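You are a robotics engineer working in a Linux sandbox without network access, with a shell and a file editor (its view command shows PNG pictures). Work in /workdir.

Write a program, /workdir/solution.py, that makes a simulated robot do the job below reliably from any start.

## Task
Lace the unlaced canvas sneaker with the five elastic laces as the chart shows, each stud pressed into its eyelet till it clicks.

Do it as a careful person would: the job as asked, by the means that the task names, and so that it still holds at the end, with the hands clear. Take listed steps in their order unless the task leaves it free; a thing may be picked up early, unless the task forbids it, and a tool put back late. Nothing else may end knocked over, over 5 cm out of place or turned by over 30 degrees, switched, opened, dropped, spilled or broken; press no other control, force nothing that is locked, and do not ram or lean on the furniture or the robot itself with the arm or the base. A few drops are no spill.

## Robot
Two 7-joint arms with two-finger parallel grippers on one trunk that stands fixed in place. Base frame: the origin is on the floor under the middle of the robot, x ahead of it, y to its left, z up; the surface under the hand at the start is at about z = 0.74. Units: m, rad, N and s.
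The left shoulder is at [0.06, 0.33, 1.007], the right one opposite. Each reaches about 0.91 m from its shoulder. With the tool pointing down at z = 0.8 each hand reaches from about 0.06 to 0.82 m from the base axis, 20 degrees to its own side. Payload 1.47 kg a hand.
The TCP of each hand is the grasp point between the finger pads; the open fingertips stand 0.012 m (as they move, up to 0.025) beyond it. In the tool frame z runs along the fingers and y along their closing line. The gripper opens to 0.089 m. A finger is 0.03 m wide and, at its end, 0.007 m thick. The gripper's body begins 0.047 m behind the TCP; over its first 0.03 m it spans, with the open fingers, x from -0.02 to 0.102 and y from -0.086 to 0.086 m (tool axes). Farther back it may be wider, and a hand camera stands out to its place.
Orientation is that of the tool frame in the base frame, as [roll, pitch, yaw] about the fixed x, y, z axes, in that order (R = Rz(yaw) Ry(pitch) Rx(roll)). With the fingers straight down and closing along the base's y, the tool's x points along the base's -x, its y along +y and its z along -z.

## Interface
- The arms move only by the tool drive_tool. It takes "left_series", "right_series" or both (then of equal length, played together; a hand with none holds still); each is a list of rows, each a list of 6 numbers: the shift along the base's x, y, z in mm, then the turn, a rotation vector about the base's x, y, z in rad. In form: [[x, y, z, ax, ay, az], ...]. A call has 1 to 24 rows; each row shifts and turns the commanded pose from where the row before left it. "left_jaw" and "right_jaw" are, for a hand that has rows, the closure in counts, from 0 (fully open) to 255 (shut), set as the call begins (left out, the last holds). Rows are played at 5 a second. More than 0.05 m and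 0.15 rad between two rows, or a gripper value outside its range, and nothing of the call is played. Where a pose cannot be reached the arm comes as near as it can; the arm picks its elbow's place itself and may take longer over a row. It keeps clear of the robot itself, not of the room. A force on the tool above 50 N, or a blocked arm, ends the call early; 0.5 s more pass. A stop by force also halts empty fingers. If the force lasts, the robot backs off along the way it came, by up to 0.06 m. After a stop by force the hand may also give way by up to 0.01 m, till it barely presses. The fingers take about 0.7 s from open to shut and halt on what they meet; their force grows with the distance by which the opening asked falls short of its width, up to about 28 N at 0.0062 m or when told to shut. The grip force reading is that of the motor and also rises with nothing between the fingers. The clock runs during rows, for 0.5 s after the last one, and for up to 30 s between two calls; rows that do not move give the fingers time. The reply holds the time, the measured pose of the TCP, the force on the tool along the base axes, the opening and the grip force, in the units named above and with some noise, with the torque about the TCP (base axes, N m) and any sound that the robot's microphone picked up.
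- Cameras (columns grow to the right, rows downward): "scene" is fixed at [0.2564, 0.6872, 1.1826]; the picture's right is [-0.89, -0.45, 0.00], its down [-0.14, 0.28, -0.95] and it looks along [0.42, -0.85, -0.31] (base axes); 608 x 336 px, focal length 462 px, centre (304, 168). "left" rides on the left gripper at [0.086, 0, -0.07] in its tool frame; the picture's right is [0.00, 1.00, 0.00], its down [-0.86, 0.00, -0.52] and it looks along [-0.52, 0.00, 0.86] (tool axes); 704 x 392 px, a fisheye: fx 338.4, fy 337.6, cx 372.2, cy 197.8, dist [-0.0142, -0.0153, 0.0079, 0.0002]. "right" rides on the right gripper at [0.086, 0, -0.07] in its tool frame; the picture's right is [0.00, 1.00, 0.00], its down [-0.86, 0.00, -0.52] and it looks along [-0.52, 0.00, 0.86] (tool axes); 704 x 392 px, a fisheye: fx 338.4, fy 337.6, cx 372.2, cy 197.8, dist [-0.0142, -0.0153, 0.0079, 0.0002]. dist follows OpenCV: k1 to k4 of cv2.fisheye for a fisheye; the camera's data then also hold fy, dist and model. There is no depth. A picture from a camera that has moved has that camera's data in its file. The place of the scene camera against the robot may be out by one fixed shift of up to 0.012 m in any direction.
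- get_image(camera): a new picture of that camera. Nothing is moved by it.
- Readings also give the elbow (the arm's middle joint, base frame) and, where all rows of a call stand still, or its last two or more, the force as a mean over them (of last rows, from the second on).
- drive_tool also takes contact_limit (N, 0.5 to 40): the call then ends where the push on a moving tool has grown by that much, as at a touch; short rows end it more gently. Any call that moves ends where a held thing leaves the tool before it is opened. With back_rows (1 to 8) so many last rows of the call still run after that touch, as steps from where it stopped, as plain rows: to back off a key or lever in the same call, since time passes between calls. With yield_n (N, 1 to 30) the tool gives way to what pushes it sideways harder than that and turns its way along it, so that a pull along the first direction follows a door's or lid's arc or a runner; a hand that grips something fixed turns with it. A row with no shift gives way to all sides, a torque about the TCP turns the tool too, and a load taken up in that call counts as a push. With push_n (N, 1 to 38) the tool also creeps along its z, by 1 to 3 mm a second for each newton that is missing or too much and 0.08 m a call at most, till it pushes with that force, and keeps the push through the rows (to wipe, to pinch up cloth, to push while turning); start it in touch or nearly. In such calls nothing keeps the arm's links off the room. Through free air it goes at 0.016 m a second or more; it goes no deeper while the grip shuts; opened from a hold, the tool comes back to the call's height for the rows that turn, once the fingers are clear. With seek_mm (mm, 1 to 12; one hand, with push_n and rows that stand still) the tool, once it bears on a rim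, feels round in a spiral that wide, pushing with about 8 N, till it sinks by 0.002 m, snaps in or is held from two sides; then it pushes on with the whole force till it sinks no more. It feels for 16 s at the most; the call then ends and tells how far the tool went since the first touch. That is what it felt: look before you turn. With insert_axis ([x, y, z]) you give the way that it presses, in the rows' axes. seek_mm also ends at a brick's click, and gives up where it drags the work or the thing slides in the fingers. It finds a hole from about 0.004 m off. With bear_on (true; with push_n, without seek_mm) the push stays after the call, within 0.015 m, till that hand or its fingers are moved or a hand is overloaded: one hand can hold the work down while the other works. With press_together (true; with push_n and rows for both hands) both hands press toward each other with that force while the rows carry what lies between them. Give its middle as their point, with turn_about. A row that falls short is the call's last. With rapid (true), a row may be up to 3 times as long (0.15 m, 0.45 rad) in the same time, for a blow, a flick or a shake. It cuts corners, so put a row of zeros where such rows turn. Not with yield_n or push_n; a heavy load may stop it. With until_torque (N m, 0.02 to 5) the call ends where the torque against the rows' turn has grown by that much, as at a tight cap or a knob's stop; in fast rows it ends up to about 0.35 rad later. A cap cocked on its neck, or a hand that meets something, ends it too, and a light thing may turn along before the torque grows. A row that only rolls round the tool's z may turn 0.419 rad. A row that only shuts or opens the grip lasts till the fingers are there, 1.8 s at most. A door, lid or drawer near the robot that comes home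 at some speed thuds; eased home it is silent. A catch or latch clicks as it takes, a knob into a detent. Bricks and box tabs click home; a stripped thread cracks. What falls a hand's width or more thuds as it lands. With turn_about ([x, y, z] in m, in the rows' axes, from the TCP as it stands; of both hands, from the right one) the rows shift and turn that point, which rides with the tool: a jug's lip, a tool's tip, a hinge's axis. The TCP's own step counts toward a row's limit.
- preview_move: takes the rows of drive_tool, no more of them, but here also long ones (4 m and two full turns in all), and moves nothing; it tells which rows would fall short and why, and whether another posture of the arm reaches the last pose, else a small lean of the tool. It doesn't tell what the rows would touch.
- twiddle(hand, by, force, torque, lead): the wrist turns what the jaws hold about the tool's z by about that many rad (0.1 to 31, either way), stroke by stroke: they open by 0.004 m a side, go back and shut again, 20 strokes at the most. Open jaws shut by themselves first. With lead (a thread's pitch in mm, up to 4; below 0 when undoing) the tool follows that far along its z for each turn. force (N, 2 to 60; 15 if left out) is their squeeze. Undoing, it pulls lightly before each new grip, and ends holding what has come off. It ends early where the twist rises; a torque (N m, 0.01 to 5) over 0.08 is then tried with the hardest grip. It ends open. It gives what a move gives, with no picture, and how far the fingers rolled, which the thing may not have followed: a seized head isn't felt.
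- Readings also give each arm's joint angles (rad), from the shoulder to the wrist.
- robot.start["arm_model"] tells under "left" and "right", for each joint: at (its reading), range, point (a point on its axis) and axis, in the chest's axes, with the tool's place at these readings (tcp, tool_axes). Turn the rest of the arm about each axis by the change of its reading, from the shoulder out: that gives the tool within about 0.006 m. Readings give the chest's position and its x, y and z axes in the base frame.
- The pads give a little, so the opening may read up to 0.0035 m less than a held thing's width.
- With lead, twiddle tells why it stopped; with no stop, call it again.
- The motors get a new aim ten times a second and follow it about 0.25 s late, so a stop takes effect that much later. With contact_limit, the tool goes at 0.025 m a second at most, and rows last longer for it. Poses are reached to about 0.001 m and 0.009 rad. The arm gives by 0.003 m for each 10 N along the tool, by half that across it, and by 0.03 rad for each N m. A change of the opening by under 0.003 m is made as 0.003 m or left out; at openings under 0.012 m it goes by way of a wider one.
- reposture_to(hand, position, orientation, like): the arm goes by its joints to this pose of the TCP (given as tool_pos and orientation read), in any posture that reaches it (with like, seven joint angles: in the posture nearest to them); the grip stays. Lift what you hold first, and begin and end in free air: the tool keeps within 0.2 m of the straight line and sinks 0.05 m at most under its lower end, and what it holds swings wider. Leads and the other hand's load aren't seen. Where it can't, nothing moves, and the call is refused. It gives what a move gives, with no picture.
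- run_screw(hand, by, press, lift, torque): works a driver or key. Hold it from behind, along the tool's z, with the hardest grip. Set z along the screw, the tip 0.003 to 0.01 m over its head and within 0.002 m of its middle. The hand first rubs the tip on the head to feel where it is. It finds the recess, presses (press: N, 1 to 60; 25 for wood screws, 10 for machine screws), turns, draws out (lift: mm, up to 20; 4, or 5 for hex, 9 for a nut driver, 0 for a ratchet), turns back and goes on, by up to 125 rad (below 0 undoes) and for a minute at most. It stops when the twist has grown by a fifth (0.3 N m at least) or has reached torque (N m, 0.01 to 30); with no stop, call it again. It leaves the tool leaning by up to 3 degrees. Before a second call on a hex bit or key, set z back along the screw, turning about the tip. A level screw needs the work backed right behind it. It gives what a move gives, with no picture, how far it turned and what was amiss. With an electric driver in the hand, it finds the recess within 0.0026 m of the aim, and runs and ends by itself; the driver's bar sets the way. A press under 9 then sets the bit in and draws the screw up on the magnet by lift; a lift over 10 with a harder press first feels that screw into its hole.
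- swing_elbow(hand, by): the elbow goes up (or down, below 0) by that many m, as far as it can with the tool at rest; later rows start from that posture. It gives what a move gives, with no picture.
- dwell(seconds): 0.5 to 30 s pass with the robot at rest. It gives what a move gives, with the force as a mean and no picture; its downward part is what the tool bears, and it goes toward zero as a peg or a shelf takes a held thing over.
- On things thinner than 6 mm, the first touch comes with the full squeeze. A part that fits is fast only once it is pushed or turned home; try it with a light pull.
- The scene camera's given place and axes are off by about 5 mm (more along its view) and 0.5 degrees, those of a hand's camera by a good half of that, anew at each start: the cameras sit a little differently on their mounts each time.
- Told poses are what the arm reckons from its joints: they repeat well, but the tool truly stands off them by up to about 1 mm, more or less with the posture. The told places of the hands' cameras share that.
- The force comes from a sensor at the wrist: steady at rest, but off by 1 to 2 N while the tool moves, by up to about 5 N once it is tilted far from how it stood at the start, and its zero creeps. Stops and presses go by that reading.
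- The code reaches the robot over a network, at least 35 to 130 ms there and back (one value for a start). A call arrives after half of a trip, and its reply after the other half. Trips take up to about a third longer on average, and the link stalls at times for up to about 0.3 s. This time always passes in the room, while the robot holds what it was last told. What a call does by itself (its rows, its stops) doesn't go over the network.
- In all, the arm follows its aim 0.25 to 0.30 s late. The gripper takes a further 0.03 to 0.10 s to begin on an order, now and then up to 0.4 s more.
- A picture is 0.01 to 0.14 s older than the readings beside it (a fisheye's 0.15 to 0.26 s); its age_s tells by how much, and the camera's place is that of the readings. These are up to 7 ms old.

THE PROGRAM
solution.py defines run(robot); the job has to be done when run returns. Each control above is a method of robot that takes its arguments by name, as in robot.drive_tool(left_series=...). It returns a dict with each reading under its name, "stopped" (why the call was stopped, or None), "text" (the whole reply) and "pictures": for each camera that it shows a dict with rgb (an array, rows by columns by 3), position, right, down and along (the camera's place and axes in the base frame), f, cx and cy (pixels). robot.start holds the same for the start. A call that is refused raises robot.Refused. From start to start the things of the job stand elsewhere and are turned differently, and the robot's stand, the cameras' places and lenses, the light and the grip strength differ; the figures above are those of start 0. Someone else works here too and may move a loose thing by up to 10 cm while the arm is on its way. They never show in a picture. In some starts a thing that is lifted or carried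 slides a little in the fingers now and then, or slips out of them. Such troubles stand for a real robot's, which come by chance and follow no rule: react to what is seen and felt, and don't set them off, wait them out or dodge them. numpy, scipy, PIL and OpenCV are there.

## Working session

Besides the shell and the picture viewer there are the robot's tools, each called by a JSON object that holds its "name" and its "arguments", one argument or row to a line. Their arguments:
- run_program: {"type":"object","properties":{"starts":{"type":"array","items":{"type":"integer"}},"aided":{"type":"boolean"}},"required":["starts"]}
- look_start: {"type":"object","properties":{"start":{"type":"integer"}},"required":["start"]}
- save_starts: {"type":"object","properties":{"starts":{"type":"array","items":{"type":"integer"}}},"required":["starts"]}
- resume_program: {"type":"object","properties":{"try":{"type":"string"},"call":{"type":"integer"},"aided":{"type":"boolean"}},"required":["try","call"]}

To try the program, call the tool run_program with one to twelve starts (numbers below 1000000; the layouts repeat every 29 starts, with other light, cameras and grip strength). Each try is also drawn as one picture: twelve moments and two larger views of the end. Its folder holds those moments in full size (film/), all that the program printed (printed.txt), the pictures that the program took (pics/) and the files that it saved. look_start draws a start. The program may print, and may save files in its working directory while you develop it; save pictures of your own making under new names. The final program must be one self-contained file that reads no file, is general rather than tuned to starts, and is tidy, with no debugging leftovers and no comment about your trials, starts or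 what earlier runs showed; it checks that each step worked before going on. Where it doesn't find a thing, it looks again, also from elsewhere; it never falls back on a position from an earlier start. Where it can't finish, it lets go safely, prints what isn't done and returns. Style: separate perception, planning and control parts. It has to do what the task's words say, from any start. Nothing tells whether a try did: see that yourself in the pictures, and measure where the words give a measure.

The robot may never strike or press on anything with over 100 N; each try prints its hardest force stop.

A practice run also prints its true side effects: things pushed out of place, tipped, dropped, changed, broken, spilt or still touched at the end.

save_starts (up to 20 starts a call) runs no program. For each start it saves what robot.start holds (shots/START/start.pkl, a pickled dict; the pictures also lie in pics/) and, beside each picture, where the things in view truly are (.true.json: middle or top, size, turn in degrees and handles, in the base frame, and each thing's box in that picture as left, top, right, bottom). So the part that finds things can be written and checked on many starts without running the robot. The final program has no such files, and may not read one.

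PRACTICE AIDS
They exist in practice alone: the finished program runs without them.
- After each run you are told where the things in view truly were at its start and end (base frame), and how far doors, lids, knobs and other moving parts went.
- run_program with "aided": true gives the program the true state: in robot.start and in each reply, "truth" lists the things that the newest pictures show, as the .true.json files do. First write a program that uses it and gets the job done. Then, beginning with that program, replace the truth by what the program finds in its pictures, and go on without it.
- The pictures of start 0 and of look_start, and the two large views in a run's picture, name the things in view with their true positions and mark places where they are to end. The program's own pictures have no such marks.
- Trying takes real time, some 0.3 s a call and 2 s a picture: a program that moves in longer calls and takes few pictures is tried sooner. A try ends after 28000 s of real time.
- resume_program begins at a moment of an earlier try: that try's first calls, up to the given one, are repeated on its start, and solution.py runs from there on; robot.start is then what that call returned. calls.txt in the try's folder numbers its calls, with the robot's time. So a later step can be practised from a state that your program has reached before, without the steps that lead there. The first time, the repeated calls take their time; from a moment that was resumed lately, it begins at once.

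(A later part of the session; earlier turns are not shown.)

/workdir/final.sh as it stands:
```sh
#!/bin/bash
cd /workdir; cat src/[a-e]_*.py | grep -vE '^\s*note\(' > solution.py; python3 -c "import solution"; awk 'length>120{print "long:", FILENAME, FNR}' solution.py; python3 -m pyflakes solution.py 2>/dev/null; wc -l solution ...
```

```bash
cd /workdir && ./final.sh && wc -l solution.py && python -m py_compile solution.py && cat solution.py
```

```text
882 solution.py
882 solution.py
"""Lace the unlaced sneaker with the five elastic laces, as the chart shows.

For each lace, each hand takes one stud out of the holder, finds the eyelets with its own camera, feels the
stud's pin into its eyelet, lets go, and presses on the stud with the shut fingertips until it clicks.
"""
import contextlib
import itertools
from collections import namedtuple

import cv2
import numpy as np
from scipy.optimize import least_squares, minimize
from scipy.spatial.transform import Rotation

# ------------------------------------------------- the things and their sizes

MM = 0.001
DEG = np.pi / 180
UP = np.array([0.0, 0.0, 1.0])
HANDS = ("left", "right")
SIDE = {"left": 1, "right": -1}

TABLE = 0.74
TOP_RADIUS, HEAD_RADIUS, HEAD_HEIGHT = 4.65 * MM, 5.5 * MM, 10 * MM  # of a stud
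BOARD = 16 * MM  # thickness of the holder
CORD_BOW = np.array([14.5, 0, 2]) * MM  # middle of a resting cord, from between its sockets
CAMERA_MOUNT = np.array([86, 0, -70]) * MM  # in the tool frame
CORNER = np.array([-15, 0, 24.5]) * MM  # lower corner of the nearly shut fingertips, in the tool frame

EYELETS = list(itertools.product(range(5), (1, -1)))  # (row, side)
SLOTS = range(5)

# The chart, from the toe on: the rows of the left and right stud. A later lace lies over an earlier one.
CHART = ((0, 0), (1, 2), (2, 1), (3, 4), (4, 3))


def unit(v):
    v = np.asarray(v, float)
    return v / np.linalg.norm(v, axis=-1, keepdims=True)


def turn(rotation_vector):
    return Rotation.from_rotvec(rotation_vector).as_matrix()


def across(normal):
    """Two unit vectors that span the plane with this normal."""
    first = unit(np.cross([0, 1, 0] if abs(normal[1]) < 0.9 else UP, normal))
    return np.array([first, np.cross(normal, first)])


class Place(namedtuple("Place", "x y heading")):
    """Where a thing stands on the table."""

    def vector(self, v):
        return np.asarray(v) @ turn(UP * self.heading).T

    def point(self, p):
        return self.vector(p) + [self.x, self.y, TABLE]

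    def local(self, p):
        return (np.asarray(p) - [self.x, self.y, TABLE]) @ turn(UP * self.heading)


def eyelet(row, side):
    """Middle and outward axis of an eyelet in the shoe's frame (x to the toe, where row 0 is)."""
    middle = np.array([59.2 - 19.27 * row, 25.2 * side, 57.6 + 3.07 * row]) * MM
    return middle, unit([np.tan(9 * DEG), side * np.tan(8 * DEG), 1])


def shoe_eyelet(shoe, key):
    """Middle and outward axis of an eyelet in the base frame."""
    middle, axis = eyelet(*key)
    return shoe.point(middle), shoe.vector(axis)


def socket(slot, side):
    """Where a stud's head rests, in the holder's frame."""
    return np.array([(34 * slot - 74) * MM, 25.9 * side * MM, BOARD])


# ---------------------------------------------------------------- perception

WORK_AREA = np.array([[0.36, -0.44], [0.96, 0.38]])
GRID = 2 * MM  # spacing of the places that are tried for a thing
NUDGE_RANGE = 0.14  # how far from its last place a thing is looked for


class View:
    """A hand camera's picture, addressed by points of the base frame."""

    def __init__(self, picture, position):
        self.image = picture["rgb"].astype(np.float32)
        u, _, vt = np.linalg.svd(np.c_[picture["right"], picture["down"], picture["along"]])
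        self.axes = u @ vt
        self.position = np.asarray(position)
        self.focal = np.array([picture["f"], picture["fy"]])
        self.centre = np.array([picture["cx"], picture["cy"]])
        self.distortion = np.r_[picture["dist"][::-1], 1]

    def pixels(self, points):
        q = (points - self.position) @ self.axes
        radius = np.maximum(np.hypot(q[..., 0], q[..., 1]), 1e-9)
        angle = np.minimum(np.arctan2(radius, q[..., 2]), 1.5)
        bent = angle * np.polyval(self.distortion, angle ** 2)
        return self.centre + self.focal * q[..., :2] * (bent / radius)[..., None]

    def shows(self, points, margin=4):
        uv = self.pixels(points)
        size = np.array(self.image.shape[1::-1])
        return (np.all((uv > margin) & (uv < size - 1 - margin), axis=-1)
                & (np.linalg.norm((uv - self.centre) / self.focal, axis=-1) < 1.0))

    def colours(self, points):
        uv = self.pixels(points).astype(np.float32)
        rows = uv.reshape(len(uv), -1, 2)
        found = cv2.remap(self.image, rows, None, cv2.INTER_LINEAR, borderMode=cv2.BORDER_REPLICATE)
        return found.reshape(uv.shape[:-1] + (3,))

    def on_plane(self, points, origin, normal):
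        """Where the lines of sight through the points meet a plane."""
        rays = points - self.position
        return self.position + rays * ((origin - self.position) @ normal / (rays @ normal))[..., None]


def blueness(rgb):
    return (rgb[..., 2] - rgb[..., 0]) / (rgb[..., 2] + rgb[..., 0] + 30)


def paleness(rgb):
    return np.log(rgb.min(-1) + 15)


def ring_mean(image, inner, outer):
    span = np.arange(-int(outer), int(outer) + 1)
    radius = np.hypot(*np.meshgrid(span, span))
    kernel = ((radius >= inner) & (radius <= outer)).astype(np.float32)
    return cv2.filter2D(image, -1, kernel / kernel.sum())


class PlanView:
    """A picture as seen from straight above at one height, a pixel to the millimetre."""

    def __init__(self, view, height):
        self.view, self.level = view, UP * (TABLE + height)
        xs, ys = (np.arange(low, high, MM) for low, high in zip(*WORK_AREA))
        points = np.stack([*np.meshgrid(xs, ys), np.full((len(ys), len(xs)), TABLE + height)], -1)
        rgb = view.colours(points)
        self.blue, self.pale, self.seen = blueness(rgb), paleness(rgb), view.shows(points)

    def answer(self, values, full):
        """A map of where a feature shows, from 0 to 1."""
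        return self, cv2.GaussianBlur(np.clip(values / full, 0, 1).astype(np.float32) * self.seen, (0, 0), 1.0)

    def spread(self, answer, point):
        """The answer at a point of a thing, for each place of that thing on the grid."""
        x, y = (self.view.on_plane(point, self.level, UP)[:2] - WORK_AREA[0]) / MM
        k = GRID / MM * (self.view.position[2] - self.level[2]) / (self.view.position[2] - point[2])
        return cv2.warpAffine(answer, np.array([[k, 0, x], [0, k, y]]), grid_cell(WORK_AREA[1]),
                              flags=cv2.WARP_INVERSE_MAP)


def showing(features, heading):
    """How well a thing's features, each (answers of all pictures, point), show for each of its places on the grid."""
    origin = Place(*WORK_AREA[0], heading)
    return sum(np.max([plan.spread(answer, origin.point(point)) for plan, answer in answers], axis=0)
               for answers, point in features) / len(features)


def grid_cell(place):
    return tuple(int(round(v)) for v in (place[:2] - WORK_AREA[0]) / GRID)


def best_place(scores, headings, near):
    """The place with the highest of the scores (a map for each heading), and that score."""
    best = (None, -1)
    for heading in headings:
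        total = scores(heading)
        if near is not None:
            total *= cv2.circle(np.zeros_like(total), grid_cell(near), int(NUDGE_RANGE / GRID), 1, -1)
        _, score, _, cell = cv2.minMaxLoc(total)
        if score > best[1]:
            best = (Place(*(WORK_AREA[0] + np.array(cell) * GRID), heading), score)
    return best


def find_shoe(views, filled, near=None):
    """Rough place of the shoe, by its free eyelets, the studs in the others and its toe, and a score (0 to 1)."""
    holes, heads, cloth, bare = [], [], [], []
    for plan in (PlanView(view, 66 * MM) for view in views):
        around = ring_mean(plan.blue, 5, 7)
        holes.append(plan.answer((around - ring_mean(plan.blue, 0, 2.5)) * np.clip(around / 0.08, 0, 1), 0.12))
        heads.append(plan.answer(ring_mean(plan.blue, 9, 12) - ring_mean(plan.blue, 0, 4.5), 0.12))
        cloth.append(plan.answer(ring_mean(plan.blue, 0, 3), 0.1))
        bare.append(plan.answer(-ring_mean(plan.blue, 0, 3), 0.1))
    features = [(cloth, np.array([95, 0, 48]) * MM), (cloth, np.array([122, 0, 38]) * MM),
                (bare, np.array([148, 0, 22]) * MM)]
    for key in EYELETS:
        point, axis = eyelet(*key)
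        features.append((heads, point + axis * 0.7 * HEAD_HEIGHT) if key in filled else (holes, point))
    return best_place(lambda heading: showing(features, heading), np.arange(-180, 180, 3) * DEG, near)


def find_holder(views, near=None):
    """Rough place of the holder, by its laces and empty sockets, a score (0 to 1) and the slots with a lace."""
    heads, cords, holes = [], [], []
    top = cv2.getStructuringElement(cv2.MORPH_ELLIPSE, (6, 6))
    for plan in (PlanView(view, BOARD + 5 * MM) for view in views):
        tint = ring_mean(plan.blue, 8, 13) / np.median(plan.blue[plan.seen])
        wooden = np.clip(np.minimum(tint - 0.15, 0.95 - tint) / 0.15, 0, 1)
        disc = cv2.erode(cv2.GaussianBlur(plan.pale, (0, 0), 0.7), top)
        heads.append(plan.answer(cv2.dilate(disc - ring_mean(plan.pale, 6.5, 9), None) * wooden, 0.25))
        cords.append(plan.answer((ring_mean(plan.pale, 0, 1.5) - ring_mean(plan.pale, 4, 7)) * wooden, 0.4))
        holes.append(plan.answer((ring_mean(plan.pale, 4, 7) - ring_mean(plan.pale, 0, 1.5)) * wooden, 0.35))

    def full(slot, heading):
        studs = [(heads, socket(slot, side) + UP * HEAD_HEIGHT) for side in (1, -1)]
        return showing(studs + [(cords, socket(slot, 0) + CORD_BOW)], heading)

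    def either(slot, heading):
        empty = showing([(holes, socket(slot, side)) for side in (1, -1)], heading)
        return np.maximum(full(slot, heading), 0.6 * empty)

    place, score = best_place(lambda heading: sum(either(slot, heading) for slot in SLOTS) / len(SLOTS),
                              np.arange(-90, 90, 3) * DEG, near)
    column, row = grid_cell(place)
    return place, score, [slot for slot in SLOTS if full(slot, place.heading)[row, column] > 0.5]


def locate_eyelet(view, guess, axis):
    """Middle of the patch without blue near the guess, or None if it is no free eyelet."""
    span = np.arange(-7, 7.01, 0.25) * MM
    offsets = np.stack(np.meshgrid(span, span), -1)
    radius = np.linalg.norm(offsets, axis=-1) / MM
    plane, middle = across(axis), guess
    for _ in range(8):
        blue = blueness(view.colours(middle - axis * MM + offsets @ plane))
        canvas, hole = np.median(blue[(radius > 5) & (radius < 6.5)]), np.median(blue[radius < 3])
        if canvas - hole < 0.06 or canvas < 0.05:
            return None
        bare = np.clip((canvas - blue) / (canvas - hole) * 2 - 0.5, 0, 1)
        weight = bare * np.clip(5.3 - radius, 0, 1)
        middle = middle + (weight[..., None] * offsets).sum((0, 1)) / weight.sum() @ plane
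    clean = bare[radius < 3].mean() > 0.85 and bare[(radius > 4.8) & (radius < 5.8)].mean() < 0.15
    return middle if clean and view.shows(middle, 15) and np.linalg.norm(middle - guess) < 4 * MM else None


def best_disc(view, guess, directions, reach, axis, radius, shade):
    """Middle of the disc that stands out best within reach of the guess, and how sharply (0 to 1)."""
    angles = np.arange(0, 360, 10) * DEG
    circle = np.c_[np.cos(angles), np.sin(angles)] @ across(axis)
    middle = guess
    for half, step in ((reach, 0.5 * MM), (0.5 * MM, 0.1 * MM)):
        span = np.arange(-half, half + step / 2, step)
        trials = middle + np.array(list(itertools.product(span, repeat=len(directions)))) @ directions
        inside, outside = (shade(view.colours(trials[:, None] + (radius + d * MM) * circle)) for d in (-0.55, 0.55))
        scores = np.tanh(inside - outside).mean(1)
        middle = trials[scores.argmax()]
    return middle, scores.max()


def locate_resting(view, guess, reach):
    """The bright top of a stud in the holder."""
    return best_disc(view, guess, across(UP), reach, UP, TOP_RADIUS, lambda rgb: 2 * paleness(rgb))


def locate_held(view, guess, axis, ahead):
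    """The top of a stud between the fingers, which leave it only one way to be off."""
    return best_disc(view, guess, ahead[None], 4 * MM, axis, TOP_RADIUS, lambda rgb: 2 * paleness(rgb))


def locate_standing(view, guess, axis, reach):
    """The head of a stud on the shoe: it may mirror something dark, but is never blue."""
    return best_disc(view, guess, across(axis), reach, axis, HEAD_RADIUS, lambda rgb: -8 * blueness(rgb))


def free_eyelets(view, shoe, filled):
    """The free eyelets that show close to where a shoe in this place has them."""
    found = [(key, locate_eyelet(view, *shoe_eyelet(shoe, key))) for key in EYELETS if key not in filled]
    return [(key, middle) for key, middle in found if middle is not None]


def align_shoe(view, rough, filled):
    """The rough place, shifted to where this camera shows the free eyelets: no two cameras quite agree."""
    shifts = np.array(list(itertools.product(*[np.arange(-8, 8.1) * MM] * 2, [0])))
    angles = np.arange(0, 360, 30) * DEG
    total = np.zeros(len(shifts))
    for key in set(EYELETS) - set(filled):
        middle, axis = shoe_eyelet(rough, key)
        circle = np.c_[np.cos(angles), np.sin(angles)] @ across(axis)
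        hole, canvas = (blueness(view.colours((middle + shifts)[:, None] + r * MM * circle)) for r in (2.5, 5.7))
        total += np.clip(np.percentile(canvas, 25, axis=1) - np.percentile(hole, 75, axis=1), 0, 0.12)
    x, y, _ = shifts[total.argmax()]
    return Place(rough.x + x, rough.y + y, rough.heading)


def seated_studs(view, shoe, keys):
    """Those of the given eyelets that show a stud's head on them."""
    found = []
    for key in keys:
        middle, axis = shoe_eyelet(shoe, key)
        guess = middle + axis * 0.7 * HEAD_HEIGHT
        head, score = locate_standing(view, guess, axis, 3 * MM)
        if score > 0.35 and np.linalg.norm(head - guess) < 3 * MM and view.shows(head):
            found.append(key)
    return found


def fit_shoe(eyelets, rough):
    """The place of the shoe that fits these measured eyelets best."""
    def misfit(place):
        gaps = [(shoe_eyelet(Place(*place), key)[0] - middle)[:2] for key, middle in eyelets]
        return np.r_[np.concatenate(gaps), (place[2] - rough.heading) * 3 * MM]

    return Place(*least_squares(misfit, rough, loss="soft_l1", f_scale=0.3 * MM).x)


def displacement(a, b):
    """How far the eyelets of a shoe are carried from one place to the other, at most."""
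    return np.hypot(a.x - b.x, a.y - b.y) + 0.16 * abs(np.sin((a.heading - b.heading) / 2))


def camera_offset(view, tool_position, tool_axes, gap):
    """How far the camera sits off its told place (tool axes), from the fingertips' outline, and a score."""
    edges = []
    for s in (1, -1):
        edges += [((15, s * (gap / MM / 2 + y), 24.5), (0.6, 0, 0.45)) for y in np.linspace(2.8, 6.2, 8)]
        edges += [((15, s * (gap / MM / 2 + 7), z), (0, s, 0)) for z in np.linspace(15, 23, 8)]
        edges += [((x, s * gap / MM / 2, 23.5), (0, -s, 0)) for x in np.linspace(0, 12, 8)]
< truncated lines 333-581 >
... a, b in zip(chain, chain[1:])]
            self.reading = self.robot.drive_tool(**orders, **limits)
            self.aim.update(chain[-1])
            self.clicks += heard_click(self.reading)
            if self.reading["stopped"]:
                self.aim.update({hand: self.pose(hand) for hand in goals})
                return False
        return True

    def go(self, goals, jaws=None, **pace):
        """Move through free air and make sure of having arrived."""
        if not self.move(goals, jaws, **pace):
            raise Trouble("a move was stopped: %s" % self.reading["stopped"])
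        for hand, goal in goals.items():
            if np.linalg.norm(self.pose(hand).tip - goal.tip) > 6 * MM:
                raise Trouble("the %s hand fell short of its place" % hand)

    def rise(self):
        """Go straight up to the travel height, if below it."""
        height = min(pose.tip[2] for pose in self.aim.values()) - TABLE
        self.move(at_height(self.aim, max(TRAVEL_HEIGHT, height)), step=0.015, rest=0)

    def settle(self, goals):
        """Correct the aim until the measured poses are at the goals, most closely along the closing line."""
        for _ in range(3):
            errors = {hand: self.pose(hand).tip - goal.tip for hand, goal in goals.items()}
            off = [hand for hand in goals if np.any(np.abs(errors[hand] @ goals[hand].axes) > GRIP_TOLERANCE)]
            if not off:
                break
            self.go({hand: Pose(self.aim[hand].tip - 0.7 * errors[hand], goals[hand].axes) for hand in off})

    def elbows_out(self, poses):
        """Take the poses with the elbows out, so that the wrists never pass through straight.

        Being absolute, this also clears the small errors that relative rows add up to."""
        for hand, pose in poses.items():
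            with contextlib.suppress(self.robot.Refused):
                self.reading = self.robot.reposture_to(
                    hand=hand, position=(pose.tip - pose.axes @ CORNER).tolist(),
                    orientation=Rotation.from_matrix(pose.axes).as_euler("xyz").tolist(), like=ELBOW_OUT)
                self.aim[hand] = self.pose(hand) if self.reading["stopped"] else pose
        self.go(poses, rest=1)

    def jaws(self, hands, jaw):
        self.move({hand: self.aim[hand] for hand in hands}, dict.fromkeys(hands, jaw), rest=3)

    def push(self, hand, spot, axis, zero, force, sink, yielding=False):
        """Bear down with this force, on the axis through the spot or yielding sideways. Gives height and force."""
        offset, lack = self.pose(hand).tip - spot, axis * force - (self.force(hand) - zero)
        if yielding:
            shift = -self.give(hand) @ lack
        else:
            shift = -self.give(hand) @ axis * (lack @ axis) - (offset - axis * (offset @ axis))
        self.move({hand: Pose(self.aim[hand].tip + shift - axis * sink, self.aim[hand].axes)}, step=2.5 * MM)
        return (self.pose(hand).tip - spot) @ axis, (self.force(hand) - zero) @ axis


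# ------------------------------------------------------------------- the job

HOME = overhead(0.50, (0.22, -0.22), 0.22)
LOOKOUTS = (overhead(0.60, (0.12, -0.11), 0.19), overhead(0.68, (0.07, -0.16), 0.21),
            overhead(0.54, (0.19, -0.04), 0.21), overhead(0.58, (0.02, -0.21), 0.24))

# Places to look for the shoe from with a lace in the hands: to its left, and above the travel height.
SIGHTS = ((0, 0), (0, 0), (0, 0.07), (0.06, 0.07), (-0.06, 0.07), (0, 0), (0, 0))

# Force (N) and the fingertips' offset ahead and aside (mm): nearly straight first, then rocking a stud that sticks.
ROCKING = ((-1.5, 0), (0, 1), (0, -1), (0.5, 0))
PRESSES = [(5, 0, 0), (10, 0, 0), (13, -0.4, 0), (16, -0.8, 0), (18, -0.8, 0),
           *((force, *offset) for force in (20, 26, 32, 38) for offset in ROCKING)]


class Job:
    """The steps of the job, and what is known of the shoe, the holder and the laces."""

    def __init__(self, robot):
        self.arms = Arms(robot)
        self.shoe = self.holder = None
        self.filled = []
        self.taken_at = None

    def attempt(self, step, *args, tries=4):
        """Do a step, starting it afresh from above if it goes wrong."""
        for _ in range(tries - 1):
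            try:
                return step(*args)
            except Trouble:
                self.arms.rise()
        return step(*args)

    def prepare(self):
        """Lean the hands, and learn from the fingertips how each camera sits on its mount."""
        arms = self.arms
        arms.go({hand: Pose(np.array([0.45, 0.26 * SIDE[hand], TABLE + 0.27]), arms.aim[hand].axes) for hand in HANDS},
                dict.fromkeys(HANDS, JAW_READY))
        arms.elbows_out(HOME)
        unknown = set(HANDS)
        for poses in (HOME, *LOOKOUTS):
            arms.go(poses)
            for hand in sorted(unknown):
                arms.camera_offset[hand] = np.zeros(3)
                arms.camera_offset[hand], score = camera_offset(arms.look(hand), *arms.tool(hand), arms.gap(hand))
                if score > 0.3:
                    unknown.remove(hand)
            if not unknown:
                return
        raise Trouble("the fingertips do not show in the pictures")

    def survey(self):
        """Look for the shoe from one lookout after the other. Yields the pictures of each that shows it."""
        arms = self.arms
        for lookout in LOOKOUTS:
            arms.move(lookout, dict.fromkeys(HANDS, JAW_WIDE))
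            arms.elbows_out(lookout)
            views = [arms.look(hand) for hand in HANDS]
            shoe, score = find_shoe(views, self.filled, self.shoe)
            if score > 0.7:
                self.shoe = shoe
                yield views

    def find_laces(self):
        """Find the shoe and the holder. Gives the slots that hold a lace."""
        for views in self.survey():
            holder, score, slots = find_holder(views, self.holder)
            if score > 0.5 and slots:
                self.holder = holder
                return slots
        raise Trouble("the shoe or the next lace cannot be found")

    def centre_on_studs(self, grips, reach):
        """The grips, corrected by where each hand sees its stud in the holder."""
        centred = {}
        for hand, grip in grips.items():
            top = grip.tip + UP * (HEAD_HEIGHT - GRIP_HEIGHT)
            found, score = locate_resting(self.arms.look(hand), top, reach)
            if score < 0.45:
                raise Trouble("no stud shows under the %s hand" % hand)
            centred[hand] = Pose(grip.tip + found - top, grip.axes)
        return centred

    def take_lace(self):
        """Lift a lace out of the holder, a stud in each hand."""
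        arms, slots = self.arms, self.find_laces()
        grips, room = plan_pick(self.holder, slots, self.shoe)
        if room < -2 * MM:
            raise Trouble("the hands cannot get at any lace")
        arms.go(at_height(grips, TRAVEL_HEIGHT), dict.fromkeys(HANDS, JAW_READY))
        self.centre_on_studs({"left": grips["left"]}, 8 * MM)
        arms.go(shifted(grips, UP * 22 * MM), contact_limit=8)
        grips = self.centre_on_studs(grips, 8 * MM)
        arms.go(grips, step=6 * MM, rest=3)
        grips = self.centre_on_studs(grips, 2 * MM)
        arms.settle(grips)
        arms.jaws(HANDS, JAW_SHUT)
        if arms.hold_studs():
            arms.move(shifted(arms.aim, UP * 15 * MM), step=4 * MM, rest=1)
        if not arms.hold_studs():
            arms.move(grips, contact_limit=6)
            arms.jaws(HANDS, JAW_READY)
            raise Trouble("the fingers have no hold of a stud")
        self.taken_at = grips
        arms.rise()

    def sight_eyelets(self, keys):
        """Carry the lace over the shoe, following it if it has been moved. Gives the free eyelets each hand sees."""
        arms, expected = self.arms, self.shoe
        for aside, higher in SIGHTS:
            if not arms.hold_studs():
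                raise Trouble("a stud has slipped out of the fingers")
            behind = shifted(plan_place(expected, keys), expected.vector([-0.055, aside, 0]))
            arms.go(at_height(behind, TRAVEL_HEIGHT + higher), step=0.02, angle_step=0.08, rest=3)
            views = {hand: arms.look(hand) for hand in HANDS}
            shoe, score = find_shoe(views.values(), self.filled, self.shoe)
            if score < 0.5:
                continue
            seen = {hand: free_eyelets(view, align_shoe(view, shoe, self.filled), self.filled)
                    for hand, view in views.items()}
            if displacement(expected, shoe) < 10 * MM and all(seen.values()):
                self.shoe = fit_shoe(seen["left"] + seen["right"], shoe)
                return seen
            expected = shoe
        raise Trouble("the shoe's free eyelets cannot be found")

    def take_aim(self, keys):
        """The poses that put each held stud on its eyelet. Each hand goes by its own camera."""
        arms, seen = self.arms, self.sight_eyelets(keys)
        places, landmarks = plan_place(self.shoe, keys), 0
        arms.go({hand: raised(place, 38 * MM) for hand, place in places.items()}, step=0.015)
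        for hand, place in places.items():
            view, pose = arms.look(hand), arms.pose(hand)
            shoe = fit_shoe(seen[hand], self.shoe)
            closer = free_eyelets(view, shoe, self.filled)
            landmarks += len(closer) + len(seated_studs(view, shoe, self.filled))
            shoe = fit_shoe(seen[hand] + closer, shoe)
            top = raised(pose, HEAD_HEIGHT - GRIP_HEIGHT).tip
            found, score = locate_held(view, top, stud_axis(pose), stud_ahead(pose))
            off = (found - top) @ stud_ahead(pose) if score > 0.25 else 0
            places[hand] = Pose(shoe_eyelet(shoe, keys[hand])[0] - stud_ahead(place) * off, place.axes)
        if not arms.hold_studs():
            raise Trouble("a stud has slipped out of the fingers")
        if landmarks < 4:
            raise Trouble("the shoe is no longer where it was")
        return places

    def set_stud(self, hand, place):
        """Feel the held stud's pin into its eyelet. Gives where it went in, and whether it has clicked already."""
        arms, axis = self.arms, stud_axis(place)
        plane, misses = across(axis), []
        while len(misses) < 12:
            spot = place.tip + next_landing(misses) @ plane
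            arms.go({hand: Pose(spot + axis * 16.5 * MM, place.axes)}, step=2 * MM)
            zero, clicks = arms.force(hand), arms.clicks
            touch, force = arms.push(hand, spot, axis, zero, 0, 3 * MM)
            while force < 2:
                if touch < 3 * MM or not arms.holds(hand):
                    raise Trouble("the %s stud does not meet the shoe" % hand)
                touch, force = arms.push(hand, spot, axis, zero, 3, 1.5 * MM)
            misses.append(plane @ (arms.pose(hand).tip - place.tip))
            for wanted in (8, 12):
                height, force = arms.push(hand, spot, axis, zero, wanted, 0.5 * MM, yielding=True)
                if arms.clicks > clicks:
                    break
            spot = arms.pose(hand).tip - axis * height
            arms.push(hand, spot, axis, zero, 1.5, 0, yielding=True)
            if arms.clicks > clicks or touch - height > 0.45 * MM:
                return Pose(spot, place.axes), arms.clicks > clicks
        raise Trouble("the %s stud does not find its eyelet" % hand)

    def set_first_stud(self, keys):
        """Aim both studs and set the left one; until then the shoe is free, and both can be aimed anew."""
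        places = self.take_aim(keys)
        self.arms.go({hand: raised(place, 20 * MM) for hand, place in places.items()}, step=5 * MM, rest=0)
        places["left"], clicked = self.set_stud("left", places["left"])
        self.taken_at = None
        return places, {"left": clicked}

    def press(self, hand, place):
        """Press on a stud with the shut fingertips, harder and harder. True once it clicks."""
        arms, axis = self.arms, stud_axis(place)
        arms.go({hand: raised(place, 18 * MM)}, step=2.5 * MM)
        zero, clicks = arms.force(hand), arms.clicks
        for wanted, ahead, aside in PRESSES:
            spot = place.tip + (stud_ahead(place) * ahead + place.axes[:, 1] * aside) * MM
            height, force = arms.push(hand, spot, axis, zero, wanted, (2 if wanted < 10 else 0.3) * MM)
            if arms.clicks > clicks or arms.reading["stopped"] or height < 7 * MM:
                break
        arms.move({hand: raised(place, 24 * MM)}, step=6 * MM, rest=1)
        return arms.clicks > clicks

    def click_stud(self, hand, place):
        """See where a stud that is set in its eyelet stands, and press it home."""
        arms, head = self.arms, raised(place, 11 * MM).tip
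        for _ in range(3):
            found, score = locate_standing(arms.look(hand), head, stud_axis(place), 3 * MM)
            arms.jaws([hand], JAW_SHUT)
            if self.press(hand, Pose(place.tip + (found - head if score > 0.25 else 0), place.axes)):
                return
            arms.jaws([hand], JAW_LOOSE)
        raise Trouble("the %s stud does not click" % hand)

    def lace(self, rows):
        """Take a lace from the holder and fasten it in these rows."""
        arms = self.arms
        keys = {hand: (row, SIDE[hand]) for hand, row in zip(HANDS, rows)}
        self.attempt(self.take_lace)
        places, clicked = self.attempt(self.set_first_stud, keys)
        places["right"], clicked["right"] = self.set_stud("right", places["right"])
        arms.jaws(HANDS, JAW_LOOSE)
        arms.go({hand: raised(place, 24 * MM) for hand, place in places.items()}, step=4 * MM)
        for hand in HANDS:
            if not clicked[hand]:
                self.click_stud(hand, places[hand])
        self.filled += keys.values()
        arms.rise()

    def inspect(self):
        """Make sure that the shoe shows a stud in every eyelet."""
        for views in self.survey():
            if not any(free_eyelets(view, align_shoe(view, self.shoe, []), []) for view in views):
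                return
        raise Trouble("the shoe does not show a stud in every eyelet")

    def withdraw(self):
        """Lay a lace that is still carried back where it was taken, let go, and take the hands clear."""
        arms = self.arms
        if self.taken_at:
            arms.rise()
            arms.move(at_height(self.taken_at, TRAVEL_HEIGHT))
            arms.move(self.taken_at, contact_limit=6)
        arms.jaws(HANDS, JAW_LOOSE)
        arms.rise()
        arms.move(HOME)


def run(robot):
    job = Job(robot)
    try:
        job.prepare()
        for rows in CHART:
            job.lace(rows)
        job.inspect()
        print("All five laces are in, and each stud has clicked.")
    except (Trouble, robot.Refused) as trouble:
        print("Not done: %s. %d of %d laces were fastened." % (trouble, len(job.filled) // 2, len(CHART)))
    job.withdraw()
```

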